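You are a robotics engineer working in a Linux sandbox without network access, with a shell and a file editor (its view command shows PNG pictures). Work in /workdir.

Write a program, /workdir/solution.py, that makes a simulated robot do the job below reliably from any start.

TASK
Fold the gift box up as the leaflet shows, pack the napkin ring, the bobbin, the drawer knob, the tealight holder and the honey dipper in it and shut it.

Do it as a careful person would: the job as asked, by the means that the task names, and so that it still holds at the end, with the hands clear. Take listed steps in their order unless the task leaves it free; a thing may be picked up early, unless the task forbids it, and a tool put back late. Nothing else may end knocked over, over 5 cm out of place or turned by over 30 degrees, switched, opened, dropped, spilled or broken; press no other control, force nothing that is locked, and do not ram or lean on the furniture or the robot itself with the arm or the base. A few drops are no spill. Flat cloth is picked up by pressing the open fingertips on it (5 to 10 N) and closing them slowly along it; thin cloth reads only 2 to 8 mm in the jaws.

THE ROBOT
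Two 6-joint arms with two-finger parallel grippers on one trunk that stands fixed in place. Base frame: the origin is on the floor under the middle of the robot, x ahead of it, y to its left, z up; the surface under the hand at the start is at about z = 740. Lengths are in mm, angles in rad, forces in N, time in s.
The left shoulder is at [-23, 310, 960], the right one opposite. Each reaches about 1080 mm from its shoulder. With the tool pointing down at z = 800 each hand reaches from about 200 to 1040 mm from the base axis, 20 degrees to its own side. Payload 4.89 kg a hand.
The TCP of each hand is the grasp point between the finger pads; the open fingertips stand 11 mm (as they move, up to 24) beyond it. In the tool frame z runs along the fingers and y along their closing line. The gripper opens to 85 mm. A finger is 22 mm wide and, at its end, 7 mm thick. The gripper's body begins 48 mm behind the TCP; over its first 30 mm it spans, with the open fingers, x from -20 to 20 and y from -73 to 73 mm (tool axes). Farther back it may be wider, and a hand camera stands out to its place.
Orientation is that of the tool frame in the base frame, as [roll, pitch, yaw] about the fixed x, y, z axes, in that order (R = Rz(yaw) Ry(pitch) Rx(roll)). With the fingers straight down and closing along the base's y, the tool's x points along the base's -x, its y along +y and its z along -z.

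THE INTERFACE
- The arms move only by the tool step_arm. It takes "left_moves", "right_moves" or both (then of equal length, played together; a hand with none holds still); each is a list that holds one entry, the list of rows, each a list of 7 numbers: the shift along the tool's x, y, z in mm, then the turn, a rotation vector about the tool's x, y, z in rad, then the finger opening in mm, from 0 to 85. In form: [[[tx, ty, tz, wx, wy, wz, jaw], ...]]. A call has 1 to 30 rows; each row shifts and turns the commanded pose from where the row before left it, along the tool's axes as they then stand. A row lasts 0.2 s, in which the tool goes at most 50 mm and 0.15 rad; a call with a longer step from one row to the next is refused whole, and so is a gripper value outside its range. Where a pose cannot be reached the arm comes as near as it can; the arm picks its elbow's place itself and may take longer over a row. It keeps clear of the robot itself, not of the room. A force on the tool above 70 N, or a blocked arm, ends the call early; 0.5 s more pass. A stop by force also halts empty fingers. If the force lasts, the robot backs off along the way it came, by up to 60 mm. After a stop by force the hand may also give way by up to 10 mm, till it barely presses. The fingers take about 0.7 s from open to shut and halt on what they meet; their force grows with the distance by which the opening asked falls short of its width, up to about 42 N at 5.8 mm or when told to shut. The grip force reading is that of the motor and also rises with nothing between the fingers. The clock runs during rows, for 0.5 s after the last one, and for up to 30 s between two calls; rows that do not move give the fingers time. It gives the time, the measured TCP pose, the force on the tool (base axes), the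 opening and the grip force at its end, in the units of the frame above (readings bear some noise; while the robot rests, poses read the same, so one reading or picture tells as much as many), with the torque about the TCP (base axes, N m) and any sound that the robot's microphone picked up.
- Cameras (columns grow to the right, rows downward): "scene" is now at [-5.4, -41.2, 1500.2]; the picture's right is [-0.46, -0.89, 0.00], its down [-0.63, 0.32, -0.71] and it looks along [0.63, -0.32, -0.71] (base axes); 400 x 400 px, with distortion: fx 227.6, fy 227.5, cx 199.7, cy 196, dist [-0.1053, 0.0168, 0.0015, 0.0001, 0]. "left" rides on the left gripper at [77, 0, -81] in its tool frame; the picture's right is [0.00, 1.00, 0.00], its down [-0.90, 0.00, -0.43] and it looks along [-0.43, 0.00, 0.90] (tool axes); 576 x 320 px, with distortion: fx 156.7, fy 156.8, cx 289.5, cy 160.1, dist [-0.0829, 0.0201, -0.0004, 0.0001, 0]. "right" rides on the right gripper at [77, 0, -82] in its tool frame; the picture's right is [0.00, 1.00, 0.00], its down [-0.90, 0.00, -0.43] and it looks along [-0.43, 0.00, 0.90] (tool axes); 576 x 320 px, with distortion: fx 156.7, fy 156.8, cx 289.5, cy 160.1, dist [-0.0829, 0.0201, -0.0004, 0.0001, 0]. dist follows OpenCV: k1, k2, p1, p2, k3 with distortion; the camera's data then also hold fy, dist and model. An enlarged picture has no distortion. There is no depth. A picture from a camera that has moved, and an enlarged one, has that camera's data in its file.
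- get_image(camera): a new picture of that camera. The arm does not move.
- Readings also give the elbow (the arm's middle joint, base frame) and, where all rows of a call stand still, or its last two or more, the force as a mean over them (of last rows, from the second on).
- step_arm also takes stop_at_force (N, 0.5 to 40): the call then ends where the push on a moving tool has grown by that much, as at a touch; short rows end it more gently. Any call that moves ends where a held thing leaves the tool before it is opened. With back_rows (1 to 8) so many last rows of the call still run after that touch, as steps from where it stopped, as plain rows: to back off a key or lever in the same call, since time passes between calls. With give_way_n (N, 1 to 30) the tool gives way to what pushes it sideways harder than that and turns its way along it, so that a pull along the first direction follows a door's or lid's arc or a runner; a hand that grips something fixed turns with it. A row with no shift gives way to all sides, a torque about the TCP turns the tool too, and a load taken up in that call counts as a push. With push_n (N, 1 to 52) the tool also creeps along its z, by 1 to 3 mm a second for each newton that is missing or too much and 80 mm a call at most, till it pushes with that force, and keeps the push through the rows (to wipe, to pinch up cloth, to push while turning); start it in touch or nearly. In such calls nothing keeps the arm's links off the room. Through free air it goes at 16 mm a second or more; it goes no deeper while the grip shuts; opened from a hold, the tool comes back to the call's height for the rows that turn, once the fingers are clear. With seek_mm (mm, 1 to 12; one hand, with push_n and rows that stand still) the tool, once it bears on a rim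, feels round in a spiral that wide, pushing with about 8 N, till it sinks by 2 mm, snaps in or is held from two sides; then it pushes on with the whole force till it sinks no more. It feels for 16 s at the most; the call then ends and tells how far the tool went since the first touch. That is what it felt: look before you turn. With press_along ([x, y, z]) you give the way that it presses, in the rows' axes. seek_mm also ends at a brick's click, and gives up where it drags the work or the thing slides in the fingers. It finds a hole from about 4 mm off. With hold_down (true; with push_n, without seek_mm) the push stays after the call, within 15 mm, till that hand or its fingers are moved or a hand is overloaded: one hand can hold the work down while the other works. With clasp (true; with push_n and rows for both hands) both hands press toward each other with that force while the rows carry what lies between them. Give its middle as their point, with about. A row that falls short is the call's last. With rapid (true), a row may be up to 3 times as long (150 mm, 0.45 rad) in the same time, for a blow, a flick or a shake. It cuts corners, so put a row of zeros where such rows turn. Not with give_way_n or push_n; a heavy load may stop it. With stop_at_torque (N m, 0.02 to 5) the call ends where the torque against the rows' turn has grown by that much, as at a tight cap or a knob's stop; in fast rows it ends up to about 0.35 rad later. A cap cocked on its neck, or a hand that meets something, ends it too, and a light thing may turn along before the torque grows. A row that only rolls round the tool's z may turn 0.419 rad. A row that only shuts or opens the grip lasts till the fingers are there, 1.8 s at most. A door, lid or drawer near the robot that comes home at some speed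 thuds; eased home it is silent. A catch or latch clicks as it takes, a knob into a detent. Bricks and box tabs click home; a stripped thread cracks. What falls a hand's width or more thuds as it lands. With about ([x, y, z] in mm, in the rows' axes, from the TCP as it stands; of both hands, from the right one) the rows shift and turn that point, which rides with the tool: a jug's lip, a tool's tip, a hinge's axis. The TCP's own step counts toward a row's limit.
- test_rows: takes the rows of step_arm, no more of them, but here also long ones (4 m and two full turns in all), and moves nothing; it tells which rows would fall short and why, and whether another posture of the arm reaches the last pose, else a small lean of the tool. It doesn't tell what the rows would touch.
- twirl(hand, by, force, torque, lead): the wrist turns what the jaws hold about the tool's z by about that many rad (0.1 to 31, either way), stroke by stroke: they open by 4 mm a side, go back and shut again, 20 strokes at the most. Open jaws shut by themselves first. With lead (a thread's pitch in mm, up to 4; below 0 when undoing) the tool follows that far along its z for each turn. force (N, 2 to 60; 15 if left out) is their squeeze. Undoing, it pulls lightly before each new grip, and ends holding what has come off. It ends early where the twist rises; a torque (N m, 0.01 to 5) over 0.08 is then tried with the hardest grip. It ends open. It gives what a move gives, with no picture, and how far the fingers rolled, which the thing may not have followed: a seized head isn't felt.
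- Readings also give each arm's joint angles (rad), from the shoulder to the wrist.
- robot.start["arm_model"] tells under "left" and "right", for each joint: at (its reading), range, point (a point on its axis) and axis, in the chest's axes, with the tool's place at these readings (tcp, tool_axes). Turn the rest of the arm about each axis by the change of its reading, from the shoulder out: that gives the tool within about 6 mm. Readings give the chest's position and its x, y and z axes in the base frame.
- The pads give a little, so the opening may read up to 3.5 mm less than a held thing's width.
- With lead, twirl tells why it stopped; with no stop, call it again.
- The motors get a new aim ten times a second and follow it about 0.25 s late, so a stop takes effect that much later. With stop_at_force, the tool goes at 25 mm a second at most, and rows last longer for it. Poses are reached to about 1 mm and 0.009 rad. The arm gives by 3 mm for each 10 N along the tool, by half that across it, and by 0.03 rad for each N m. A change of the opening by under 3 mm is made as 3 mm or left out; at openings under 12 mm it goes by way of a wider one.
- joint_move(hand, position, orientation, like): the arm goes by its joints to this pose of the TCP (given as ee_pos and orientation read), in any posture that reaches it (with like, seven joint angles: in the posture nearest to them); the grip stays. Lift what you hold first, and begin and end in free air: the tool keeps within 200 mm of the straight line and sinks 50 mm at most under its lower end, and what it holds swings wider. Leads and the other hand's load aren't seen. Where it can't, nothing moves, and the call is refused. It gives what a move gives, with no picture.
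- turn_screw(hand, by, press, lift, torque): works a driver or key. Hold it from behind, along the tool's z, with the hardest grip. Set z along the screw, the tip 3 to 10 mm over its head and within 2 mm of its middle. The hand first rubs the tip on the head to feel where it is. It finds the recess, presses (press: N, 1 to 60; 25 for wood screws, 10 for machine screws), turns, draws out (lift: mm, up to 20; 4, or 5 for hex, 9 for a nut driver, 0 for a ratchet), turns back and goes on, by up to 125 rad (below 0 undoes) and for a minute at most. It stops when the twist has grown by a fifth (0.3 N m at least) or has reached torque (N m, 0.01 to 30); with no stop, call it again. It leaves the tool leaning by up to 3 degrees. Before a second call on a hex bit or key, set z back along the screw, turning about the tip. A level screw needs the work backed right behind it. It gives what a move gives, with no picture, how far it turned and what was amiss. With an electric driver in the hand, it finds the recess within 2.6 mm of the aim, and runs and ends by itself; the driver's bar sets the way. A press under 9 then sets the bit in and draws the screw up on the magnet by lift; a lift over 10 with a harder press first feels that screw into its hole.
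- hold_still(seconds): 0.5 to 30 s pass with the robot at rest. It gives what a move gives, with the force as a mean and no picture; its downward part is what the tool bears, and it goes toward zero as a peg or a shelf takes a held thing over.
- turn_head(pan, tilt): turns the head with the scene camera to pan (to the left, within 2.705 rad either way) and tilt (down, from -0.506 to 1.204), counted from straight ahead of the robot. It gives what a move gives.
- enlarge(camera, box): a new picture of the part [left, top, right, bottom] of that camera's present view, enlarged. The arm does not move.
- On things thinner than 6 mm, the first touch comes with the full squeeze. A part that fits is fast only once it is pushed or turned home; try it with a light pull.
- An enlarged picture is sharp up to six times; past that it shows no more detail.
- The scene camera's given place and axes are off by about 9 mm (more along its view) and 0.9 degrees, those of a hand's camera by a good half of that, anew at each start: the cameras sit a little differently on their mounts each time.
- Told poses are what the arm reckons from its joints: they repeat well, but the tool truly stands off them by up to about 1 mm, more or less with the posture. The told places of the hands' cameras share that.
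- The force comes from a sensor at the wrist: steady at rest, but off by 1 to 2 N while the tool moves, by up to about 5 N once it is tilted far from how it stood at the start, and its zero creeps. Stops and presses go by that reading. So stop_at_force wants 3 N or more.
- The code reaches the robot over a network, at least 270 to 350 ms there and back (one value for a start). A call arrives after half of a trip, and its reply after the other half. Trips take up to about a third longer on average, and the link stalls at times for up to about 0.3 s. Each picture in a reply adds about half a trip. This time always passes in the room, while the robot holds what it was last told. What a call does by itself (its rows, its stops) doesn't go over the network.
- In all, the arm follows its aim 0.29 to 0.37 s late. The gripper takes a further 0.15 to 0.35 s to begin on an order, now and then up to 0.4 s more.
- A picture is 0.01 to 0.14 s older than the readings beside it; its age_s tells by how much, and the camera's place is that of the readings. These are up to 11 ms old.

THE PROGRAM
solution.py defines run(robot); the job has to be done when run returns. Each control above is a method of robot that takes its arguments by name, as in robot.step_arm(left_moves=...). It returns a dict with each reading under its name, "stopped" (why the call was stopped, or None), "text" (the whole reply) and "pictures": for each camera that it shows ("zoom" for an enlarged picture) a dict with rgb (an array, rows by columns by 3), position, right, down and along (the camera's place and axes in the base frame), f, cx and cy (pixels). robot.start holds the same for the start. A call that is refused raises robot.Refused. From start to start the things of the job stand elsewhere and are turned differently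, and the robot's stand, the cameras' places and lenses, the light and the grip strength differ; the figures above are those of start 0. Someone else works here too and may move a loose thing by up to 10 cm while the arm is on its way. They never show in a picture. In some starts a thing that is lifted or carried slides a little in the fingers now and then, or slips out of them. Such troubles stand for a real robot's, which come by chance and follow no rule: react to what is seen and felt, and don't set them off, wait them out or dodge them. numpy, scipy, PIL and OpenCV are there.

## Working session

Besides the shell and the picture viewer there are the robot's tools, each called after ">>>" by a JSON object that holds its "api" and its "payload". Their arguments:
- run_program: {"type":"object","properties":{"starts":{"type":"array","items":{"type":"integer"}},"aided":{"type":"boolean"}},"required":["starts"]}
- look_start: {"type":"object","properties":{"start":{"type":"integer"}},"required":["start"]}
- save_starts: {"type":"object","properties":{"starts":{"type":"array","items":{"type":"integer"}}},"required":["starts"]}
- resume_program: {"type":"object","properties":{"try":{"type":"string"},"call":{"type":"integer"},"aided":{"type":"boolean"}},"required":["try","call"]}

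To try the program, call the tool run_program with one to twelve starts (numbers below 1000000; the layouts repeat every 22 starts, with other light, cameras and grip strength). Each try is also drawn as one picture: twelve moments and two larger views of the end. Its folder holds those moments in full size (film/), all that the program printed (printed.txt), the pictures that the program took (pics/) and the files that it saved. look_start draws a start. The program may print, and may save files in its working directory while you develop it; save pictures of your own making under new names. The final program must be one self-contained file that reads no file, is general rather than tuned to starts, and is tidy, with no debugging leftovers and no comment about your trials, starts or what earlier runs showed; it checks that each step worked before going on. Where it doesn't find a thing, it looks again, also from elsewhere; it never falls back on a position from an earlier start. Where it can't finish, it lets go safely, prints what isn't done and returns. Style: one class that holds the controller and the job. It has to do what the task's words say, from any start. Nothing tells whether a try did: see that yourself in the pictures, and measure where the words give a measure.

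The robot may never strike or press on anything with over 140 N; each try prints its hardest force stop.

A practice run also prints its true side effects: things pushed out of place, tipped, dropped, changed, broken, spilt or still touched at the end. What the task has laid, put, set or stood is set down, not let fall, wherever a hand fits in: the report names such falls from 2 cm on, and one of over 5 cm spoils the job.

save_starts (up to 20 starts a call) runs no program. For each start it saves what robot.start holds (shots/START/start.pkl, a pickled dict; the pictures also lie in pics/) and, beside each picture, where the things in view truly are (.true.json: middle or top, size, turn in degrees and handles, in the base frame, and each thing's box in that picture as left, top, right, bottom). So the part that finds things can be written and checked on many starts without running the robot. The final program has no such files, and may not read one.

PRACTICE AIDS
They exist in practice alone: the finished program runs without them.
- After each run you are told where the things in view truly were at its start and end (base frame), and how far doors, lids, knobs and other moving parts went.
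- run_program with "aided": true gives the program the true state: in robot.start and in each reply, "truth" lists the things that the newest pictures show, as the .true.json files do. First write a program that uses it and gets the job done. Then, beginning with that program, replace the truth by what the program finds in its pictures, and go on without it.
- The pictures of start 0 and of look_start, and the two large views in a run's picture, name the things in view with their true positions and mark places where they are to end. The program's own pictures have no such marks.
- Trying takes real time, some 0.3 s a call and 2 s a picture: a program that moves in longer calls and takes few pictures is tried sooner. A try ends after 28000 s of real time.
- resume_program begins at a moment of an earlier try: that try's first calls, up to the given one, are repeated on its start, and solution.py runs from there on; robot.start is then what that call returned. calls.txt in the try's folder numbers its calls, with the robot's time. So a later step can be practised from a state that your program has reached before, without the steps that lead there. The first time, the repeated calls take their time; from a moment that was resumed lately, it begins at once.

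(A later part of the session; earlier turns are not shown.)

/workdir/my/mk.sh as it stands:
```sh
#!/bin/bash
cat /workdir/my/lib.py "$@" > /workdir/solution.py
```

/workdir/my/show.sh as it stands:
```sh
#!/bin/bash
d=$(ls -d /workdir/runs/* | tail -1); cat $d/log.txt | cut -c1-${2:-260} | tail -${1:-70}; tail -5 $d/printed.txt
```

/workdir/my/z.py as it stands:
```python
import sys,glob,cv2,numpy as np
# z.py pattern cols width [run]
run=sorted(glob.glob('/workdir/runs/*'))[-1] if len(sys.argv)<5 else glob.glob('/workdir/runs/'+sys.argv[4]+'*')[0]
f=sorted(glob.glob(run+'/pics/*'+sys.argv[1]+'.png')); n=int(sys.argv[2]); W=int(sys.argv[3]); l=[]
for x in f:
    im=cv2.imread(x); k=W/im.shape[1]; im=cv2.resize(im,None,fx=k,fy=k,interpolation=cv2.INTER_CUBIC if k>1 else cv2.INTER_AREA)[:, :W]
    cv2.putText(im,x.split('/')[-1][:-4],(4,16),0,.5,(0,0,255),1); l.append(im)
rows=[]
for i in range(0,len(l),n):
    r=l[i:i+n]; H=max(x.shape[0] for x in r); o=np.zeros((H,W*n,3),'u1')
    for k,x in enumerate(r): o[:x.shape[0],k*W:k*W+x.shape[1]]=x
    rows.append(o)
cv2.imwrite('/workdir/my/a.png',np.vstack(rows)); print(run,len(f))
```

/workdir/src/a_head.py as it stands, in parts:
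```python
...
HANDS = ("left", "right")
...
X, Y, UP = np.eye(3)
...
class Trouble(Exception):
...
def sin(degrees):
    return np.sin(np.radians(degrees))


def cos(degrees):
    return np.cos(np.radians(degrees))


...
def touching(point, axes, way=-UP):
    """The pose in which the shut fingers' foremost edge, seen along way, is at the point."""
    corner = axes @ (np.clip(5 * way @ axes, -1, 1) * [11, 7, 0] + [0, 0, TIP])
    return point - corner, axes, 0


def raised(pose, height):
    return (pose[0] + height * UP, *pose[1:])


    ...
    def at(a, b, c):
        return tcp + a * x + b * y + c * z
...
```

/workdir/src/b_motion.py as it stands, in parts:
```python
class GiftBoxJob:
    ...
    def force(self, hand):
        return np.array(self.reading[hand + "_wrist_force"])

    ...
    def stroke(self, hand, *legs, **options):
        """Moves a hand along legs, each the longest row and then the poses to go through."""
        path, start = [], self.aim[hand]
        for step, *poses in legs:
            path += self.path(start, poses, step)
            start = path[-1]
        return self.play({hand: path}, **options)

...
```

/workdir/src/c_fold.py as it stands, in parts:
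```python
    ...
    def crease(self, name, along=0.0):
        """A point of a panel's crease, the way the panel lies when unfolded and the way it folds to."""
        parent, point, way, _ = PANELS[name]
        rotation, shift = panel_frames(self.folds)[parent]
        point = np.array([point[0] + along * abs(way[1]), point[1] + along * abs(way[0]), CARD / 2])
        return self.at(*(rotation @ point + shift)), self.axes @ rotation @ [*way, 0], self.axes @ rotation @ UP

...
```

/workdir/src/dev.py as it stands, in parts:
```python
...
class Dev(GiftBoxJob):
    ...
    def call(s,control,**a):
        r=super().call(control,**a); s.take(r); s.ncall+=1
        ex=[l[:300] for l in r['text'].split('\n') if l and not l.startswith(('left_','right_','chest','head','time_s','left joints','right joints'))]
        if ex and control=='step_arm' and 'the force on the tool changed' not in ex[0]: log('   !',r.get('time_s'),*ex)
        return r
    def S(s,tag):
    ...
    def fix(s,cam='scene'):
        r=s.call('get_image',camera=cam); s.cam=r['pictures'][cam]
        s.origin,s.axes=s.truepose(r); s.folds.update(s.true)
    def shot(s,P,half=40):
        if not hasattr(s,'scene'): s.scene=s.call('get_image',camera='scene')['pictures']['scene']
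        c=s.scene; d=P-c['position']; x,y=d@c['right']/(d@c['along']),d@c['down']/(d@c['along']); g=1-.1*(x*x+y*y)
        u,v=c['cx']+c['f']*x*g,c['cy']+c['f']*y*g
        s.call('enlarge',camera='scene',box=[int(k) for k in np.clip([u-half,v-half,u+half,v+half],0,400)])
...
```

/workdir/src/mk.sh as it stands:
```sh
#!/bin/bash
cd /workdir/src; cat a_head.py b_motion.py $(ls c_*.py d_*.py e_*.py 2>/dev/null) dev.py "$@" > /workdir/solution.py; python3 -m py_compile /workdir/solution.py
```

```bash
cd /workdir/src; cat c_fold.py; cat dev.py
```

```text
    # ----- folding -----

    def crease(self, name, along=0.0):
        """A point of a panel's crease, the way the panel lies when unfolded and the way it folds to."""
        parent, point, way, _ = PANELS[name]
        rotation, shift = panel_frames(self.folds)[parent]
        point = np.array([point[0] + along * abs(way[1]), point[1] + along * abs(way[0]), CARD / 2])
        return self.at(*(rotation @ point + shift)), self.axes @ rotation @ [*way, 0], self.axes @ rotation @ UP

    @staticmethod
    def pushing(crease, radius, angles, axes, gap=0.0):
        """Poses in which shut fingers bear on a panel's outer face as it stands at these angles."""
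        point, out, up = crease
        normals = [cos(a) * up - sin(a) * out for a in angles]
        return [touching(point + radius * (cos(a) * out + sin(a) * up) - (CARD / 2 + gap) * normal, axes, normal)
                for a, normal in zip(angles, normals)]

    @staticmethod
    def beside(crease, axes, far, high):
        """The pose of upright shut fingers whose inner lower edge is so far out from a crease and so high."""
        return crease[0] + crease[1] * (far + 11) + UP * (high + TIP), axes, 0

    def prise(self, hand, crease, width, axes, push):
        """Lifts a flat panel by friction on its edge, so that it stays a little way up; returns its crease as felt."""
        point, out, _ = crease
        at = functools.partial(self.beside, crease, axes)
        self.stroke(hand, (40, at(width + 7, 12)), (8, at(width + 7, 3)))
        if not self.stroke(hand, (1.5, at(width + 7, -8)), stop_at_force=3):
            raise Trouble("the fingers did not find the table")
        floor = self.pose(hand)[0][2] - TIP - point[2] - 1.2
        self.S('floor %.1f' % floor)
        for attempt in range(4):
            short = push / 3
            self.stroke(hand, (10, at(width + 6, floor)), (4, at(width - short, floor)))
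            self.S('push0')
            short += np.clip((push - self.force(hand) @ out) / 1.7, -5, 8)
            self.stroke(hand, (3, at(width - short, floor)))
            self.S('push')
            error = (self.pose(hand)[0] - crease[0]) @ out - 9 - width
            crease, short = (crease[0] + error * out, out, UP), short + error
            at = functools.partial(self.beside, crease, axes)
            self.stroke(hand, (20, *[at((width - short) * cos(a), floor + (width - 0.7 * short) * sin(a))
                                     for a in (4, 10, 17, 25, 34, 45)]))
            self.S('t45')
            lifted = self.force(hand) @ out > 0.25 * push
            self.stroke(hand, (12, at(0.75 * width, 0.6 * width), at(width + 4, 0.3 * width), at(width + 4, 1)))
            self.S('rest')
            if lifted:
                return crease
        raise Trouble("a panel could not be lifted off the table")

    def fold_flat_panel(self, name, width, radius, top, spots, dwell, push=23, along=0.0):
        """Raises a panel that lies on the table and folds it over to the angle top."""
        crease = self.crease(name, along)
        turns = [tool_axes(-UP, x=k * crease[1]) for k in (1, -1)]
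        ways = [[self.beside(crease, axes, width + 7, 75), self.beside(crease, axes, width + 7, 0),
                 *self.pushing(crease, radius, (90, top), axes)] for axes in turns]
        hand, index = self.set_up(ways, spots, min(50, 1.8 * push), [{name: 90}, {name: 140}])
        axes = turns[index]
        crease = self.prise(hand, crease, width, axes, push)
        at = functools.partial(self.beside, crease, axes)
        self.stroke(hand, (6, *[at(width * cos(a) - 5, width * (sin(a) - 0.3)) for a in (19, 28, 37, 46, 55)]),
                    (8, at(0.3 * width, 0.85 * radius), *self.pushing(crease, radius, [*range(90, top, 11), top], axes)))
        self.finish_fold(hand, name, crease, radius, top, axes, dwell)
        return hand

    def finish_fold(self, hand, name, crease, radius, top, axes, dwell):
        self.S('top')
        if dwell:
            self.call("hold_still", seconds=dwell)
            self.S('dwelt')
        back = self.pushing(crease, radius, range(top - 20, 70, -20), axes)
        self.stroke(hand, (16, *back), (30, self.hover(back[-1], 90)))
        self.S('back')
        self.folds.update(self.true)

    def fold_overhanging_panel(self, name, width, radius, top, spots, dwell, along=0.0):
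        """Folds a panel that stands out over the table's edge, from below."""
        crease = point, out, _ = self.crease(name, along)
        turns = [leaning(out, 35, spin) for spin in (180, 0, 90, -90)]
        starts = [touching(point + out * (width + 16) - 14 * UP, axes, UP - out) for axes in turns]
        ways = [[self.hover(start), *self.pushing(crease, radius, (60, top - 15), axes)] for start, axes in zip(starts, turns)]
        hand, index = self.set_up(ways, spots, 25, [{name: 90}, {name: 140}])
        axes, start = turns[index], starts[index]
        self.stroke(hand, (35, start), (10, (start[0] - 24 * out, axes, 0)),
                    (8, *self.pushing(crease, radius, [*range(0, top, 11), top], axes)))
        self.finish_fold(hand, name, crease, radius, top, axes, dwell)
        return hand

    def fold_ear(self, name, top, spots, dwell):
        """Leans the side out so that its ear swings clear of the card below, creases the ear and sets it square."""
        point, out, inward = self.crease(name)
        inward = unit(inward * [1, 1, 0])
        corner = self.at(*np.sign((point - self.origin) @ self.axes) * [96.5, 98, 0])
        first = int(min(self.folds[name], 0)) - 20

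        def swung(way, angle):
            normal = cos(angle) * inward - sin(angle) * out
            lean, high = np.interp(angle, [0, 100, 150], [12, 20, 0]), np.interp(angle, [0, 120], [8, 18])
            axes = tool_axes(sin(lean) * normal - cos(lean) * UP, x=way * inward)
            return self.pushing((corner + high * UP, out, inward), 42, [angle], axes)[0]
        ways = []
        for way in (1, -1):
            inside = touching(corner - 70 * out + 22 * inward + 30 * UP, tool_axes(-UP, x=way * inward), -inward)
            ways.append([self.hover(inside), inside, *[swung(way, a) for a in (first, 45, 90, 130, top)]])
        hand, index = self.set_up(ways, spots, 25, [{name: 90}, {name: 140}])
        way, inside, outside = (1, -1)[index], *ways[index][1:3]
        self.stroke(hand, (30, inside), (7, (inside[0] - 26 * inward, *inside[1:]))); self.S('leant')
        self.stroke(hand, (20, inside), (45, self.hover(inside), self.hover(outside)), (35, outside)); self.S('down')
        self.stroke(hand, (14, *[swung(way, a) for a in (*range(first + 15, top, 18), top)])); self.S('top')
        if dwell:
            self.call("hold_still", seconds=dwell)
        back = [swung(way, a) for a in (140, 115, 90, 65)]
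        self.stroke(hand, (20, *back), (40, self.hover(back[-1]))); self.S('back')
        away = touching(corner - 28 * out - 20 * inward + 34 * UP, inside[1], inward)
        self.stroke(hand, (45, self.hover(away)), (35, away), (7, (away[0] + 20.5 * inward, *away[1:]))); self.S('in')
        self.stroke(hand, (20, away), (45, self.hover(away))); self.S('off')
        self.folds.update(self.true)
        return hand

    def raise_front_wall(self, spots, push=21):
        """Lifts the front wall by the inner wall's edge, stands it up and bends its top over."""
        point, out, _ = self.crease("front wall")
        turns = [tool_axes(-UP, x=k * out) for k in (1, -1)]
        ways = [[self.beside((point, out), axes, *place) for place in ((108, 75), (108, 0), (0, 85), (-40, 35))] for axes in turns]
        hand, index = self.set_up(ways, spots, min(50, 1.9 * push))
        axes = turns[index]
        point = self.prise(hand, (point + 50 * out, out, UP), 51, axes, push)[0] - 50 * out
        at = functools.partial(self.beside, (point, out), axes)
        by_edge = [at(95 * cos(a), 95 * sin(a) - np.interp(a, [5, 30, 60], [9, 10, 14])) for a in (5, 8, 11, *range(15, 56, 5))]
        by_face = [at(radius * cos(a), radius * sin(a)) for a, radius in ((58, 85), (68, 86), (78, 87), (88, 88), (98, 88))]
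        self.stroke(hand, (8, *by_edge), (10, *by_face)); self.S('up')
        for a, radius in ((35, 44), (50, 43), (65, 42), (85, 41)):
            self.stroke(hand, (6, at(-radius * sin(a), 47.8 + radius * cos(a)))); self.S('psi%d' % a)
        for a, radius in ((95, 20), (110, 21), (125, 22), (140, 23)):
            self.stroke(hand, (6, at(-22 - radius * sin(a), 47.8 + radius * cos(a)))); self.S('psi%d' % a)
        self.call("hold_still", seconds=5); self.S('dwelt')
        self.stroke(hand, (14, at(-42, 50), at(-20, 70), at(10, 90), at(30, 115))); self.S('off')
        self.folds.update(self.true)
        return hand

    def roll_inner_wall(self, spots):
        """Takes the front wall between the fingers and rolls the inner wall down till its tabs click."""
        point, out, _ = self.crease("front wall")

        def astride(way, far, high, lean, jaw):
            across, along = UP * sin(lean) - out * cos(lean), -out * sin(lean) - UP * cos(lean)
            return point + out * far + UP * high + across * jaw / 2 - along * tip_length(jaw), tool_axes(along, y=way * across), jaw

        def rolled(way, angle):
            lean = np.interp(angle, [70, 170], [40, 0])
            radius = np.interp(angle, [70, 170], [36, 40])
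            far = 1 + 6.7 + radius * sin(angle) - 1.5 * cos(angle)
            return astride(way, 1, 48.5 + radius * cos(angle) + 1.5 * sin(angle) - far * np.tan(np.radians(lean)), lean, far / cos(lean))
        ways = [[astride(way, 80, 80, 40, 85), astride(way, 34, 23, 40, 85), rolled(way, 70), rolled(way, 170)] for way in (1, -1)]
        hand, index = self.set_up(ways, spots, 35)
        way = (1, -1)[index]
        self.stroke(hand, (20, astride(way, 48, 30, 40, 85)), (8, *[astride(way, *p, 40, 85) for p in ((34, 23), (24, 26), (12, 33), (1, 38))])); self.S('wall')
        self.stroke(hand, (4, astride(way, 1, 42, 40, 72), astride(way, 1, 42, 40, 60), astride(way, 1, 40, 40, 55), rolled(way, 70))); self.S('on')
        for A in ([78, 86, 95, 105], [115, 125, 135], [145, 155], [162], [170]):
            self.stroke(hand, (4, *[rolled(way, a) for a in A])); self.S('roll%d' % A[-1])
        place, axes, _ = astride(way, 1.5, 7, 0, 9.7)
        self.stroke(hand, (4, *[(place, axes, 0)] * 4)); self.S('squeeze')
        self.stroke(hand, (1, (place + 4 * out, axes, 0))); self.S('out')
        self.stroke(hand, (1, (place, axes, 0))); self.S('in')
        self.stroke(hand, (2, (place - 5 * UP, axes, 0))); self.S('down')
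        self.stroke(hand, (4, *[(place, axes, 30)] * 4)); self.S('open')
        self.stroke(hand, (30, (place + 80 * UP, axes, 30))); self.S('off')
        self.folds.update(self.true)
        return hand

    def choose(self, ways, hands=HANDS):
        """The hand and the way of working alone that leave the most room for the least travel."""
        best = (0, None)
        for hand, (index, way) in itertools.product(hands, enumerate(ways)):
            q = joints_for(hand, way)
            room = self.room(q, arm_shape(hand, q, [pose[2] for pose in way])[2]).min() - 100 * (np.abs(np.diff(q[:, 5])).max() > 2)
            effort = np.abs(q[0] - joints_for(hand, [self.pose(hand)])[0]).max()
            if room > 0 and min(room, 30) + 20 - effort > best[0]:
                best = (min(room, 30) + 20 - effort, (hand, index))
        if best[1] is None:
            raise Trouble("neither hand can work there")
        return best[1]

    def slide_blank(self, origin, heading, force=11):
        """Presses the open fingertips on the base and slides the blank to that place and heading."""
        twist = (heading - np.degrees(np.arctan2(self.axes[1, 0], self.axes[0, 0])) + 180) % 360 - 180
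        ways = []
        for spin in range(0, 360, 45):
            way = []
            for k in np.linspace(0, 1, 6):
                axes = turn(UP, k * twist) @ self.axes
                spot = self.origin + k * (origin - self.origin) + axes @ [0, 30, CARD]
                way.append((spot + tip_length(80) * UP, leaning(axes @ [cos(spin), sin(spin), 0], 0), 80))
            ways.append([self.hover(way[0]), *way])
        hand, index = self.choose(ways)
        way = ways[index]
        self.travel({hand: way[0], OTHER[hand]: self.resting(OTHER[hand])})
        self.stroke(hand, (30, raised(way[1], 12)), (8, raised(way[1], 2)))
        self.play({hand: [self.aim[hand]] * 3}, push_n=force); self.S('pressed')
        self.stroke(hand, (8, *[raised(pose, 2) for pose in way[2:]]), push_n=force); self.S('slid')
        self.resync(hand)
        self.stroke(hand, (30, self.hover(self.aim[hand], 90)))
import builtins, pickle, time
np.set_printoptions(precision=1,suppress=True,linewidth=220)
_LOG=open('log.txt','w')
def log(*a): builtins.print(*a,file=_LOG,flush=True)
SHORT={n:''.join(w[0] for w in n.split()).upper() if ' ' in n else n for n in PANELS}
SHORT.update({'lid flap':'flap','right lid wing':'RW','left lid wing':'LW'})
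class Dev(GiftBoxJob):
    beside_leaflet=0; ncall=0
    def __init__(s,robot):
        s.truth={}; s.true={}; s.t0=time.process_time(); super().__init__(robot); s.take(robot.start)
    def take(s,r):
        for t in r.get('truth') or []:
            s.truth[t['name']]=t
            if 'now' in t: s.true[t['name'][9:]]=t['now']
    def call(s,control,**a):
        r=super().call(control,**a); s.take(r); s.ncall+=1
        ex=[l[:300] for l in r['text'].split('\n') if l and not l.startswith(('left_','right_','chest','head','time_s','left joints','right joints'))]
        if ex and control=='step_arm' and 'the force on the tool changed' not in ex[0]: log('   !',r.get('time_s'),*ex)
        return r
    def S(s,tag):
        o=['%-8s'%tag,'#%d'%s.ncall,s.reading['time_s']]
        for h in HANDS:
            if h==s.holder: o+=['hold%.0f'%s.force(h)[2]]
            elif s.pose(h)[0][2]<1000: o+=[h[0].upper(),(s.pose(h)[0]-s.origin)@s.axes,'F',s.force(h)@s.axes,'j%.0f/%.0f'%(s.reading[h+'_opening'],s.reading[h+'_finger_force'])]
        t=s.truth.get('gift box')
        if t: o+=['box',((t['centre']-s.origin)@s.axes)[:2],t['yaw'],t['tilt'],' '.join('%s=%.0f'%(SHORT[k],v) for k,v in s.true.items() if abs(v)>1)]
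        if 'wall top' in s.true and s.true['wall top']>1:
            Q,k=panel_frames(s.true)['inner wall']; o+=['tab',(Q@[0,-205,1.5]+k-[0,-101.7,0])[1:]]
        log(*o)
    def truepose(s,r):
        T={t['name']:t for t in r['truth']}; g=T.get('gift box') or s.truth['gift box']
        F=panel_frames(s.true); P=[(0,0)]; Q=[g['centre'][:2]]
        PIV={'left side':(-96.5,0),'right side':(96.5,0),'back wall':(0,101.7),'front wall':(0,-101.7),'lid':(0,149.6),'lid flap':(0,342.6),'left lid wing':(-92,246.5),'right lid wing':(92,246.5),'wall top':(0,-149.5),'inner wall':(0,-156.2)}
        for n,p in PIV.items():
            if 'gift box '+n in T: R,t=F[n]; P.append((R@[*p,1.5]+t)[:2]); Q.append(T['gift box '+n]['pivot'][:2])
        P=np.array(P,float);Q=np.array(Q,float); a=g['yaw']
        if len(P)>=3:
            p=P-P.mean(0);q=Q-Q.mean(0); a=np.degrees(np.arctan2((p[:,0]*q[:,1]-p[:,1]*q[:,0]).sum(),(p*q).sum()))
        B=turn(UP,a); return np.r_[Q.mean(0)-B[:2,:2]@P.mean(0),740],B
    def fix(s,cam='scene'):
        r=s.call('get_image',camera=cam); s.cam=r['pictures'][cam]
        s.origin,s.axes=s.truepose(r); s.folds.update(s.true)
    def shot(s,P,half=40):
        if not hasattr(s,'scene'): s.scene=s.call('get_image',camera='scene')['pictures']['scene']
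        c=s.scene; d=P-c['position']; x,y=d@c['right']/(d@c['along']),d@c['down']/(d@c['along']); g=1-.1*(x*x+y*y)
        u,v=c['cx']+c['f']*x*g,c['cy']+c['f']*y*g
        s.call('enlarge',camera='scene',box=[int(k) for k in np.clip([u-half,v-half,u+half,v+half],0,400)])
    def plan(s,*a,**k):
        t=time.process_time(); r=super().plan(*a,**k)
        d='keep'
        if r[2]:
            z=r[2][1][:,2]@s.axes; d='spot %s az %.0f tilt %.0f'%((s.contact(r[2])-s.origin)@s.axes,np.degrees(np.arctan2(-z[1],-z[0]))%360,np.degrees(np.arccos(-z[2])))
        log('plan',r[0],r[1],d,'room %.0f'%s.note,'cpu %.2f'%(time.process_time()-t)); return r
    def travel(s,goals):
        t=s.reading['time_s']; super().travel(goals); log('   travel',*goals,'%.1fs'%(s.reading['time_s']-t),*[s.pose(h)[0]-goals[h][0] for h in goals])
```

```bash
cd /workdir/src; for f in x12.py x13.py x14.py x15.py x16.py; do echo "#### $f"; cat $f; done
```

```text
#### x12.py
def run(robot):
    s=Dev(robot); s.edge=(X,410.); s.fix(); s.holder='left'; h='right'
    for k in HANDS: s.aim[k]=(*s.aim[k][:2],0)
    s.S('start')
    def mv(dy,dz,tag,n=3,jaw=0,step=2):
        p,R,_=s.aim[h]; q=p+s.axes@[0,dy,dz]
        s.stroke(h,(step,(q,R,jaw),*[(q,R,jaw)]*n)); s.S(tag)
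    mv(0,-3,'down'); mv(0,-3,'down')
    mv(0,0,'open',4,30); mv(0,60,'up',3,30,20); mv(0,0,'shut',4,0)
    R=s.aim[h][1]
    s.stroke(h,(8,touching(s.at(0,-97,56),R))); s.S('over')
    for k in range(10):
        mv(0,-2,'press')
        if s.force(h)[2]>45: break
    mv(0,30,'off',3,0,10)
    s.shot(s.at(0,-100,20),20)
#### x13.py
def ear(self,name,top,spots,dwell):
        point, out, inward = self.crease(name)
        inward = unit(inward * [1, 1, 0])
        corner = self.at(*np.sign((point - self.origin) @ self.axes) * [96.5, 98, 0])
        first = int(min(self.folds[name], 0)) - 20
        def swung(way, angle):
            normal = cos(angle) * inward - sin(angle) * out
            lean, high = np.interp(angle, [0, 100, 150], [12, 20, 0]), np.interp(angle, [0, 120], [8, 18])
            axes = tool_axes(sin(lean) * normal - cos(lean) * UP, x=way * inward)
            return self.pushing((corner + high * UP, out, inward), 42, [angle], axes)[0]
        ways = [[self.hover(swung(way,first)), *[swung(way, a) for a in (first, 45, 90, 130, top)]] for way in (1,-1)]
        hand, index = self.set_up(ways, spots, 25, [{name: 90}, {name: 140}])
        way = (1, -1)[index]
        self.stroke(hand, (35, ways[index][1]),(14, *[swung(way, a) for a in (*range(first + 15, top, 18), top)])); self.S('top')
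        if dwell: self.call("hold_still", seconds=dwell)
        back = [swung(way, a) for a in (140, 115, 90, 65)]
        self.stroke(hand, (20, *back), (40, self.hover(back[-1]))); self.S('back')
        self.folds.update(self.true)
def run(robot):
    s=Dev(robot); s.edge=(X,410.); s.fix(); s.holder='left'; h='right'; s.spot=s.at(-20,60,3)
    for k in HANDS: s.aim[k]=(*s.aim[k][:2],0)
    s.stroke(h,(30,raised(s.aim[h],30)))
    base=[(x,y,3) for x in (-20,0,20) for y in (0,-30)]
    ear(s,'right back ear',172,base,0); ear(s,'left back ear',172,base,0)
    s.fix('left')
    s.fold_flat_panel('right lid wing',38,29,180,[(-30,250,3),(-50,250,3),(-10,250,3)],0,push=28)
    s.fix('left')
    s.fold_flat_panel('lid flap',39.4,29,180,[(0,240,3),(0,210,3),(-20,220,3)],2,push=28)
    s.fix('left')
    s.fold_overhanging_panel('left lid wing',38,29,180,[(20,250,3),(0,230,3),(20,280,3)],0)
    s.let_go(); s.travel({h:s.resting(h) for h in HANDS}); s.fix(); s.shot(s.at(0,120,20),70); s.S('end')
#### x14.py
def lift_lid(self, spots):
        point, out, _ = self.crease("back wall")
        def pinch(way, a, jaw):
            tilt = turn(np.cross(out, UP), 1.2 * a)
            edge = point + np.interp(a, [0, 30], [241.5, 242]) * (cos(a) * out + sin(a) * UP)
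            axes = turn(np.cross(out, UP), np.interp(a,[0,20,52],[10,32,54])) @ tool_axes(-UP, y=way * out)
            return edge - 40 * axes[:, 2], axes, jaw
        ways = [[self.hover(pinch(way, 0, 30)), *[pinch(way, a, 30) for a in (0, 26, 52)]] for way in (1, -1)]
        hand, index = self.set_up(ways, spots, 25, [{"back wall":50}])
        way = (1, -1)[index]
        self.stroke(hand, (30, pinch(way, 0, 30), pinch(way, 0, 0), pinch(way, 0, 0))); self.S('pinched')
        self.stroke(hand, (25, *[pinch(way, a, 0) for a in range(4, 53, 4)])); self.S('lifted')
        self.stroke(hand, (25, *[pinch(way, a, 0) for a in range(46, 21, -6)]), (25, pinch(way, 22, 30), pinch(way, 22, 30))); self.S('open')
        self.stroke(hand, (40, (self.aim[hand][0] - 45 * self.aim[hand][1][:, 2], *self.aim[hand][1:]))); self.S('off')
def behind(self, angle, axes, overlap=28):
        point, out, _ = self.crease("back wall")
        way = lambda a: cos(a) * out + sin(a) * UP
        edge = point + 47.9 * way(min(angle, 90)) + 193 * way(angle) + 1.5 * way(angle - 90)
        return touching(edge - overlap * way(max(angle, 55)), axes, way(max(angle, 55) + 90))
def run(robot):
    s=Dev(robot); s.edge=(X,410.); s.fix()
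    for k in HANDS: s.aim[k]=(*s.aim[k][:2],0)
    s.folds.update({'right side':90,'left side':90,'right front ear':90,'left front ear':90,'right back ear':90,'left back ear':90,'front wall':90,'wall top':90,'inner wall':90,'right lid wing':90,'left lid wing':90,'lid flap':99})
    spots=[(x,y,3) for x in (-20,0,20) for y in (-20,-40)]
    lift_lid(s,spots)
    s.folds['back wall']=15
    out=s.axes@Y
    turns=[leaning(out,40,k) for k in (0,180)]
    starts=[touching(s.at(0,372,4),a) for a in turns]
    ways=[[s.hover(st,140),st,*[behind(s,a,ax) for a in (20,55,90)],behind(s,115,ax,160),behind(s,140,ax,120)] for st,ax in zip(starts,turns)]
    hand,i=s.set_up(ways,spots,25,[{'back wall':90},{'back wall':90,'lid':30},{'back wall':90,'lid':40}]); ax=turns[i]
    s.stroke(hand,(35,starts[i])); s.S('down')
    s.shot(s.at(0,180,40),60); s.stroke(hand,(15,(starts[i][0]-50*out,ax,0))); s.S('under')
    s.stroke(hand,(25,*[behind(s,a,ax) for a in range(15,106,10)])); s.S('a105')
    for a,o in ((108,80),(110,120),(112,165),(122,145),(130,125)):
        s.stroke(hand,(20,behind(s,a,ax,o))); s.shot(s.at(0,80,80),60); s.S('a%d'%a)
    s.folds.update({'back wall':90,'lid':45})
    other=OTHER[hand]; s.resync(other); p,R,_=s.aim[other]
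    s.stroke(other,(30,(p+6*UP,R,0),(p-130*R[:,2],R,0))); s.S('left go')
    for a,o in ((140,122),(148,121),(155,120),(165,118),(172,117),(180,116),(183,116)):
        s.stroke(hand,(8,behind(s,a,ax,o))); s.shot(s.at(0,0,50),50); s.S('a%d'%a)
#### x15.py
def behind(self, angle, axes, overlap=28):
        point, out, _ = self.crease("back wall")
        way = lambda a: cos(a) * out + sin(a) * UP
        edge = point + 47.9 * way(min(angle, 90)) + 193 * way(angle) + 1.5 * way(angle - 90)
        return touching(edge - overlap * way(max(angle, 55)), axes, way(max(angle, 55) + 90))
ALL={'right side':90,'left side':90,'right front ear':90,'left front ear':90,'right back ear':90,'left back ear':90,'front wall':90,'wall top':90,'inner wall':90,'right lid wing':90,'left lid wing':90,'lid flap':99}
def run(robot):
    s=Dev(robot); s.edge=(X,410.); s.fix(); s.holder='right'; hand='left'; other='right'
    for k in HANDS: s.aim[k]=(*s.aim[k][:2],0)
    s.folds.update(ALL); ax=s.aim[hand][1]; out=s.axes@Y
    s.stroke(hand,(30,behind(s,112,ax,100),behind(s,105,ax,28),*[behind(s,a,ax) for a in (90,75,60)])); s.S('back')
    s.stroke(hand,(35,(s.aim[hand][0]+40*out+20*UP,ax,0))); s.shot(s.at(0,80,80),70); s.S('off')
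    s.folds.update({'back wall':58,'lid':15})
    s.let_go()
    stop=touching(s.at(0,-105,40),leaning(-out,30,0),out)
    s.travel({other:s.hover(stop,90)}); s.stroke(other,(30,stop)); s.S('stop')
    s.stroke(hand,(25,*[behind(s,a,ax) for a in range(60,106,9)])); s.S('a105')
    for a,o in ((110,110),(122,125),(135,122),(148,120),(158,118),(165,116),(172,114),(180,112),(183,112)):
        s.stroke(hand,(12,behind(s,a,ax,o))); s.shot(s.at(0,0,50),50); s.S('a%d'%a)
#### x16.py
def behind(self, angle, axes, overlap=28):
        point, out, _ = self.crease("back wall")
        way = lambda a: cos(a) * out + sin(a) * UP
        edge = point + 47.9 * way(min(angle, 90)) + 193 * way(angle) + 1.5 * way(angle - 90)
        return touching(edge - overlap * way(max(angle, 55)), axes, way(max(angle, 55) + 90))
ALL={'right side':90,'left side':90,'right front ear':90,'left front ear':90,'right back ear':90,'left back ear':90,'front wall':90,'wall top':90,'inner wall':90,'right lid wing':90,'left lid wing':90,'lid flap':99}
def run(robot):
    s=Dev(robot); s.edge=(X,410.); s.fix(); hand='left'; other='right'
    for k in HANDS: s.aim[k]=(*s.aim[k][:2],0)
    s.folds.update(ALL); ax=s.aim[hand][1]; out=s.axes@Y
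    for a in (55,62,70,78,86,95,105):
        s.stroke(hand,(25,behind(s,a,ax))); s.shot(s.at(0,80,80),60); s.S('a%d'%a)
```

```bash
cd /workdir/src; cat > x17.py <<'EOF'
def behind(self, angle, axes, overlap=28):
        point, out, _ = self.crease("back wall")
        way = lambda a: cos(a) * out + sin(a) * UP
        edge = point + 47.9 * way(min(angle, 90)) + 193 * way(angle) + 1.5 * way(angle - 90)
        return touching(edge - overlap * way(max(angle, 55)), axes, way(max(angle, 55) + 90))
ALL={'right side':90,'left side':90,'right front ear':90,'left front ear':90,'right back ear':90,'left back ear':90,'front wall':90,'wall top':90,'inner wall':90,'right lid wing':90,'left lid wing':90,'lid flap':99}
def run(robot):
    s=Dev(robot); s.edge=(X,410.); s.fix(); hand='left'; other='right'
    for k in HANDS: s.aim[k]=(*s.aim[k][:2],0)
    s.folds.update(ALL); ax=s.aim[hand][1]; out=s.axes@Y
    s.stroke(hand,(25,(s.aim[hand][0]+40*out,ax,0),behind(s,42,ax),*[behind(s,a,ax) for a in range(50,106,9)])); s.shot(s.at(0,80,80),60); s.S('a105')
    for a,o in ((110,110),(115,150),(125,140),(135,130),(148,125),(158,120),(165,116),(172,114),(180,112)):
        st=s.stroke(hand,(12,behind(s,a,ax,o)),stop_at_force=30); s.shot(s.at(0,0,50),50); s.S('a%d'%a)
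        if st: break
EOF
./mk.sh x17.py; ls ../runs | tail -4
```

```text
050_start15
051_start15
052_start15
053_start15
```

>>> {"api": "resume_program", "payload": {"try": "052", "call": 202, "aided": true}}

```text
refused: try: one of 042_start15, 043_start15, 044_start15, 045_start15, 046_start15, 047_start15, 048_start15, 049_start15, 050_start15, 051_start15, 052_start15, 053_start15
```

>>> {"api": "resume_program", "payload": {"try": "052_start15", "call": 202, "aided": true}}

```text
start 15: the program ran to its end; ended at 515 s after 22 calls; force stops 0; side effects: gift box lid is still touched; picture: runs/054_start15/film.png
truly, at the start (base frame, mm): gift box middle [572.0, -210.0, 741.0], turned 2.0 degrees; napkin ring middle [588.0, -507.0, 751.0], turned -19.0 degrees; gift box inside top [572.0, -208.0, 743.0], turned 2.0 degrees; bobbin middle [582.0, -606.0, 752.0], turned -6.0 degrees; drawer knob middle [480.0, -468.0, 752.0], turned -158.0 degrees; tealight holder middle [787.0, -406.0, 751.0], turned -83.0 degrees; honey dipper middle [879.0, -550.0, 751.0], turned -16.0 degrees; gift box left front ear middle [457.0, -342.0, 741.0], turned to -0.0 degrees (shut 90.0, open 0.0); gift box back wall middle [567.0, -84.0, 741.0], turned to -0.0 degrees (shut 90.0, open 0.0); gift box lid middle [563.0, 36.0, 741.0], turned to 0.0 degrees (shut 90.0, open 0.0); gift box inner wall middle [579.0, -390.0, 741.0], turned to 0.0 degrees (shut 90.0, open 0.0); gift box left lid wing middle [452.0, 35.0, 741.0], turned to 0.0 degrees (shut 90.0, open 0.0); gift box left back ear middle [447.0, -90.0, 741.0], turned to 0.0 degrees (shut 90.0, open 0.0); gift box right lid wing middle [673.0, 44.0, 741.0], turned to 0.0 degrees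 (shut 90.0, open 0.0); gift box right back ear middle [688.0, -80.0, 741.0], turned to 0.0 degrees (shut 90.0, open 0.0); gift box wall top middle [578.0, -363.0, 741.0], turned to 0.0 degrees (shut 90.0, open 0.0)
truly, at the end (base frame, mm): gift box middle [524.0, -82.0, 741.0], turned -3.0 degrees; napkin ring middle [588.0, -507.0, 751.0], turned -19.0 degrees; gift box inside top [524.0, -81.0, 743.0], turned -3.0 degrees; drawer knob middle [480.0, -468.0, 752.0], turned -158.0 degrees; tealight holder middle [787.0, -406.0, 751.0], turned -83.0 degrees; honey dipper middle [879.0, -550.0, 751.0], turned -16.0 degrees; gift box wall top middle [519.0, -181.0, 789.0], turned to 93.5 degrees (shut 90.0, open 0.0); gift box lid middle [524.0, -78.0, 789.0], turned to 89.5 degrees (shut 90.0, open 0.0); gift box front wall middle [519.0, -184.0, 766.0], turned to 89.4 degrees (shut 90.0, open 0.0); gift box inner wall middle [519.0, -177.0, 766.0], turned to 85.7 degrees (shut 90.0, open 0.0); gift box lid flap middle [519.0, -171.0, 770.0], turned to 98.9 degrees (shut 90.0, open 0.0); gift box right lid wing middle [615.0, -86.0, 771.0], turned to 91.2 degrees (shut 90.0, open 0.0); gift box left lid wing middle [432.0, -76.0, 771.0], turned to 89.9 degrees (shut 90.0, open 0.0); gift box back wall middle [529.0, 19.0, 766.0], turned to 90.5 degrees (shut 90.0, open 0.0); gift box right side middle [620.0, -87.0, 766.0], turned to 89.6 degrees (shut 90.0, open 0.0); gift box left side middle [428.0, -78.0, 766.0], turned to 91.4 degrees (shut 90.0, open 0.0)
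truly, parts that move: gift box left front ear turns from 90 (shut) to 0 (open) degrees: -0 at the start, -0 to -0 on the way, -0 at the end; gift box back wall turns from 90 (shut) to 0 (open) degrees: -0 at the start, -0 to 90.5 on the way, 90.5 at the end; gift box lid turns from 90 (shut) to 0 (open) degrees: 0 at the start, 0 to 89.7 on the way, 89.5 at the end; gift box inner wall turns from 90 (shut) to 0 (open) degrees: 0 at the start, 0 to 85.7 on the way, 85.7 at the end; gift box left lid wing turns from 90 (shut) to 0 (open) degrees: 0 at the start, 0 to 89.9 on the way, 89.9 at the end; gift box left back ear turns from 90 (shut) to 0 (open) degrees: 0 at the start, 0 to 90.1 on the way, 90.1 at the end; gift box right lid wing turns from 90 (shut) to 0 (open) degrees: 0 at the start, 0 to 91.2 on the way, 91.2 at the end; gift box right back ear turns from 90 (shut) to 0 (open) degrees: 0 at the start, 0 to 90.4 on the way, 90.3 at the end
```

```bash
cd /workdir; my/show.sh 30 300; python3 my/z.py zoom 5 300
```

```text
a105     #4 491.4 L [ -0.3  87.2 220.6] F [ 0.9  1.4 -0.7] j0/21 R [  -0.1 -106.9   55.6] F [0.9 1.3 0.6] j0/19 box [-0.2 18.1] -3.0 0 WT=94 FW=89 IW=86 flap=99 lid=25 RW=91 LW=90 LS=91 RS=90 RBE=90 BW=86 tab [7.5 0.2]
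a110     #6 496.8 L [  0.5  99.4 139.5] F [0.8 1.6 0.5] j0/16 R [  -0.1 -106.9   55.6] F [1.3 1.3 0.2] j0/16 box [-0.2 18.1] -3.0 0 WT=94 FW=89 IW=86 flap=99 lid=29 RW=91 LW=90 LS=91 RS=90 RBE=90 BW=90 LBE=90 tab [7.5 0.2]
a115     #8 499.9 L [  0.1 109.7 100.7] F [1.3 2.  2. ] j0/16 R [  -0.2 -106.9   55.6] F [1.2 1.1 0.7] j0/16 box [-0.2 18.1] -3.0 0 WT=94 FW=89 IW=86 flap=99 lid=40 RW=91 LW=90 LS=91 RS=90 RBE=90 BW=90 LBE=90 tab [7.5 0.2]
a125     #10 501.9 L [  0.1  97.4 104.7] F [1.2 3.7 0.4] j0/16 R [  -0.1 -107.3   55.7] F [ 1.4 -0.9  0.2] j0/16 box [-0.2 18.1] -3.0 0 WT=94 FW=90 IW=86 flap=99 lid=46 RW=91 LW=90 LS=91 RS=90 RBE=90 BW=90 LBE=90 tab [7.4 0.2]
a135     #12 504.2 L [  0.1  78.1 110.5] F [0.5 3.4 0.6] j0/17 R [   0.1 -106.8   55.2] F [ 0.5 -1.   0.6] j0/16 box [-0.2 18.1] -3.0 0 WT=94 FW=90 IW=86 flap=99 lid=54 RW=91 LW=90 LS=91 RS=90 RBE=90 BW=90 LBE=90 tab [7.4 0.2]
a148     #14 506.8 L [ -0.3  55.  109.7] F [0.6 2.3 0.4] j0/18 R [   0.2 -106.4   54.7] F [1.1 0.8 0.2] j0/19 box [-1.2 19. ] -3.0 0 WT=94 FW=89 IW=86 flap=99 lid=64 RW=91 LW=90 LS=91 RS=90 RBE=90 BW=90 LBE=90 tab [7.4 0.2]
a158     #16 508.9 L [ -0.2  42.2 103.4] F [0.5 2.7 0. ] j0/16 R [   0.3 -106.4   54.7] F [1.  0.9 0.1] j0/16 box [-0.2 19.1] -3.0 0 WT=94 FW=89 IW=86 flap=99 lid=72 RW=91 LW=90 LS=91 RS=90 RBE=90 BW=90 LBE=90 tab [7.4 0.2]
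a165     #18 510.9 L [-0.5 34.8 96.2] F [1.4 1.7 0.5] j0/16 R [   0.2 -106.3   54.7] F [ 0.8  1.  -0.3] j0/19 box [-0.2 19.1] -3.0 0 WT=94 FW=89 IW=86 flap=99 lid=77 RW=91 LW=90 LS=91 RS=90 RBE=90 BW=90 LBE=90 tab [7.4 0.2]
a172     #20 512.8 L [-0.1 30.8 87.2] F [0.5 2.5 0.2] j0/16 R [   0.3 -106.4   54.7] F [ 0.9  1.1 -0.1] j0/16 box [-0.2 19.1] -3.0 0 WT=94 FW=89 IW=86 flap=99 lid=83 RW=91 LW=90 LS=91 RS=90 RBE=90 BW=90 LBE=90 tab [7.4 0.2]
a180     #22 514.7 L [-0.3 27.9 75.6] F [0.7 1.3 0. ] j0/21 R [   0.2 -106.3   54.7] F [0.9 1.5 0.1] j0/19 box [-0.2 19.1] -3.0 0 WT=94 FW=89 IW=86 flap=99 lid=90 RW=91 LW=90 LS=91 RS=90 RBE=90 BW=90 LBE=90 tab [7.4 0.2]
/workdir/runs/054_start15 10
```

View /workdir/my/a.png

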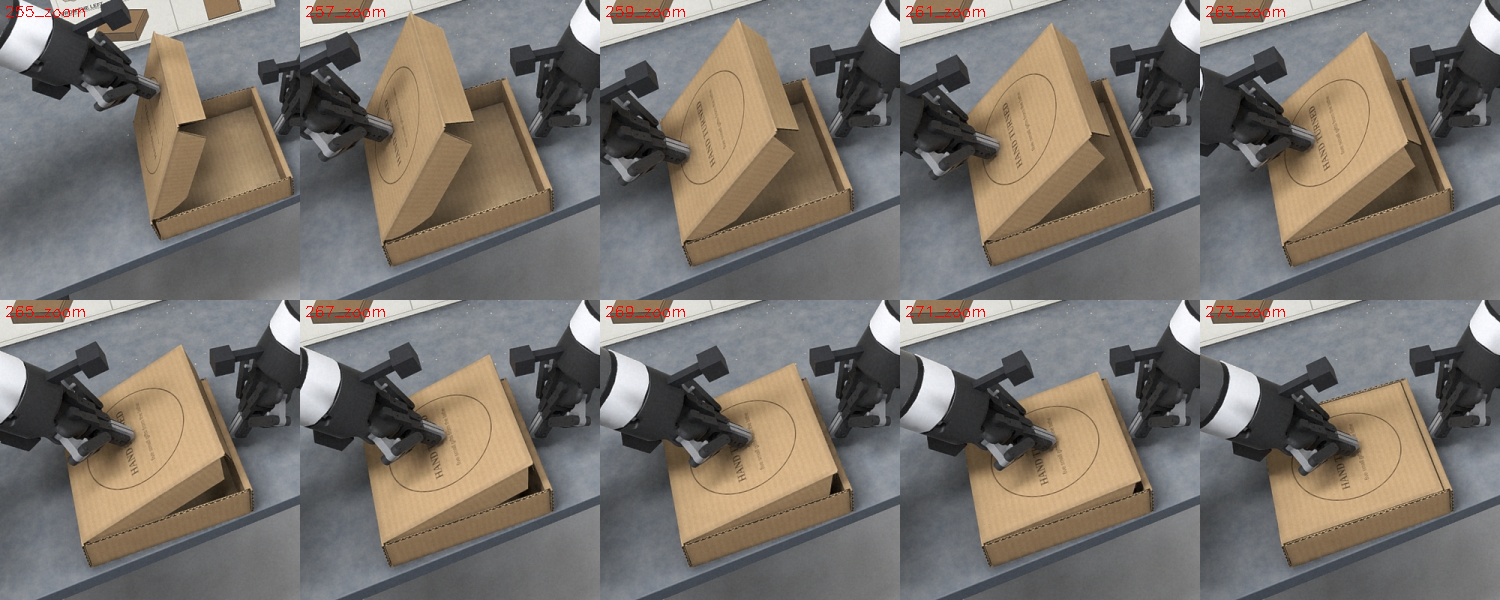

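```bash
cd /workdir/src; tail -5 ../runs/054_start15/calls.txt | cut -c1-400; sed -i "s/if ex and control=='step_arm' and 'the force on the tool changed' not in ex\[0\]: log('   !',r.get('time_s'),\*ex)/ex=[l for l in ex if 'the force on the tool changed' not in l or 'heard' in l]\n        if ex and control=='step_arm': log('   !',r.get('time_s'),*ex)/" dev.py; cat > x18.py <<'EOF'
def run(robot):
    s=Dev(robot); s.edge=(X,410.); s.fix(); hand='left'; other='right'
    for k in HANDS: s.aim[k]=(*s.aim[k][:2],0)
    ax=s.aim[hand][1]; out=s.axes@Y; p=s.aim[hand][0]
    s.stroke(hand,(5,(p+20*UP,ax,0))); s.shot(s.at(0,0,50),50); s.S('up20')
    s.call('hold_still',seconds=3); s.shot(s.at(0,0,50),50); s.S('wait')
    q=touching(s.at(0,-75,75),ax)
    s.stroke(hand,(20,q)); s.shot(s.at(0,0,50),50); s.S('over')
    for z in (58,54,52,50,48,46,44,42,40):
        s.stroke(hand,(3,touching(s.at(0,-75,z),ax))); s.shot(s.at(0,-50,50),40); s.S('z%d'%z)
        if s.force(hand)[2]>25: break
    s.stroke(hand,(10,raised(q,30))); s.shot(s.at(0,0,50),50); s.S('off')
    s.call('hold_still',seconds=10); s.shot(s.at(0,0,50),50); s.S('wait')
EOF
./mk.sh x18.py
```

```text
220 511.2 s enlarge
221 512.8 s step_arm
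222 513.1 s enlarge
223 514.7 s step_arm
224 515.0 s enlarge
```

>>> {"api": "resume_program", "payload": {"try": "054_start15", "call": 224, "aided": true}}

```text
start 15: the program ran to its end; ended at 557 s after 30 calls; force stops 0; side effects: gift box lid is still touched; picture: runs/055_start15/film.png
truly, at the start (base frame, mm): gift box middle [572.0, -210.0, 741.0], turned 2.0 degrees; napkin ring middle [588.0, -507.0, 751.0], turned -19.0 degrees; gift box inside top [572.0, -208.0, 743.0], turned 2.0 degrees; bobbin middle [582.0, -606.0, 752.0], turned -6.0 degrees; drawer knob middle [480.0, -468.0, 752.0], turned -158.0 degrees; tealight holder middle [787.0, -406.0, 751.0], turned -83.0 degrees; honey dipper middle [879.0, -550.0, 751.0], turned -16.0 degrees; gift box left front ear middle [457.0, -342.0, 741.0], turned to -0.0 degrees (shut 90.0, open 0.0); gift box back wall middle [567.0, -84.0, 741.0], turned to -0.0 degrees (shut 90.0, open 0.0); gift box lid middle [563.0, 36.0, 741.0], turned to 0.0 degrees (shut 90.0, open 0.0); gift box inner wall middle [579.0, -390.0, 741.0], turned to 0.0 degrees (shut 90.0, open 0.0); gift box left lid wing middle [452.0, 35.0, 741.0], turned to 0.0 degrees (shut 90.0, open 0.0); gift box left back ear middle [447.0, -90.0, 741.0], turned to 0.0 degrees (shut 90.0, open 0.0); gift box right lid wing middle [673.0, 44.0, 741.0], turned to 0.0 degrees (shut 90.0, open 0.0); gift box right back ear middle [688.0, -80.0, 741.0], turned to 0.0 degrees (shut 90.0, open 0.0); gift box wall top middle [578.0, -363.0, 741.0], turned to 0.0 degrees (shut 90.0, open 0.0)
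truly, at the end (base frame, mm): gift box middle [524.0, -82.0, 741.0], turned -3.0 degrees; napkin ring middle [588.0, -507.0, 751.0], turned -19.0 degrees; gift box inside top [524.0, -80.0, 743.0], turned -3.0 degrees; drawer knob middle [480.0, -468.0, 752.0], turned -158.0 degrees; tealight holder middle [787.0, -406.0, 751.0], turned -83.0 degrees; honey dipper middle [879.0, -550.0, 751.0], turned -16.0 degrees; gift box wall top middle [519.0, -180.0, 789.0], turned to 93.4 degrees (shut 90.0, open 0.0); gift box front wall middle [519.0, -184.0, 766.0], turned to 89.4 degrees (shut 90.0, open 0.0); gift box inner wall middle [519.0, -177.0, 766.0], turned to 85.7 degrees (shut 90.0, open 0.0); gift box lid flap middle [520.0, -164.0, 826.0], turned to 98.9 degrees (shut 90.0, open 0.0); gift box lid middle [524.0, -69.0, 817.0], turned to 77.6 degrees (shut 90.0, open 0.0); gift box right lid wing middle [615.0, -83.0, 800.0], turned to 91.1 degrees (shut 90.0, open 0.0); gift box left lid wing middle [432.0, -73.0, 800.0], turned to 89.9 degrees (shut 90.0, open 0.0); gift box right side middle [620.0, -87.0, 766.0], turned to 89.6 degrees (shut 90.0, open 0.0); gift box left side middle [428.0, -77.0, 766.0], turned to 91.4 degrees (shut 90.0, open 0.0); gift box back wall middle [529.0, 21.0, 766.0], turned to 85.7 degrees (shut 90.0, open 0.0)
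truly, parts that move: gift box left front ear turns from 90 (shut) to 0 (open) degrees: -0 at the start, -0 to -0 on the way, -0 at the end; gift box back wall turns from 90 (shut) to 0 (open) degrees: -0 at the start, -0 to 90.5 on the way, 85.7 at the end; gift box lid turns from 90 (shut) to 0 (open) degrees: 0 at the start, 0 to 92.1 on the way, 77.6 at the end; gift box inner wall turns from 90 (shut) to 0 (open) degrees: 0 at the start, 0 to 85.7 on the way, 85.7 at the end; gift box left lid wing turns from 90 (shut) to 0 (open) degrees: 0 at the start, 0 to 89.9 on the way, 89.9 at the end; gift box left back ear turns from 90 (shut) to 0 (open) degrees: 0 at the start, 0 to 90.1 on the way, 90.1 at the end; gift box right lid wing turns from 90 (shut) to 0 (open) degrees: 0 at the start, 0 to 91.2 on the way, 91.1 at the end; gift box right back ear turns from 90 (shut) to 0 (open) degrees: 0 at the start, 0 to 90.3 on the way, 90.3 at the end
```

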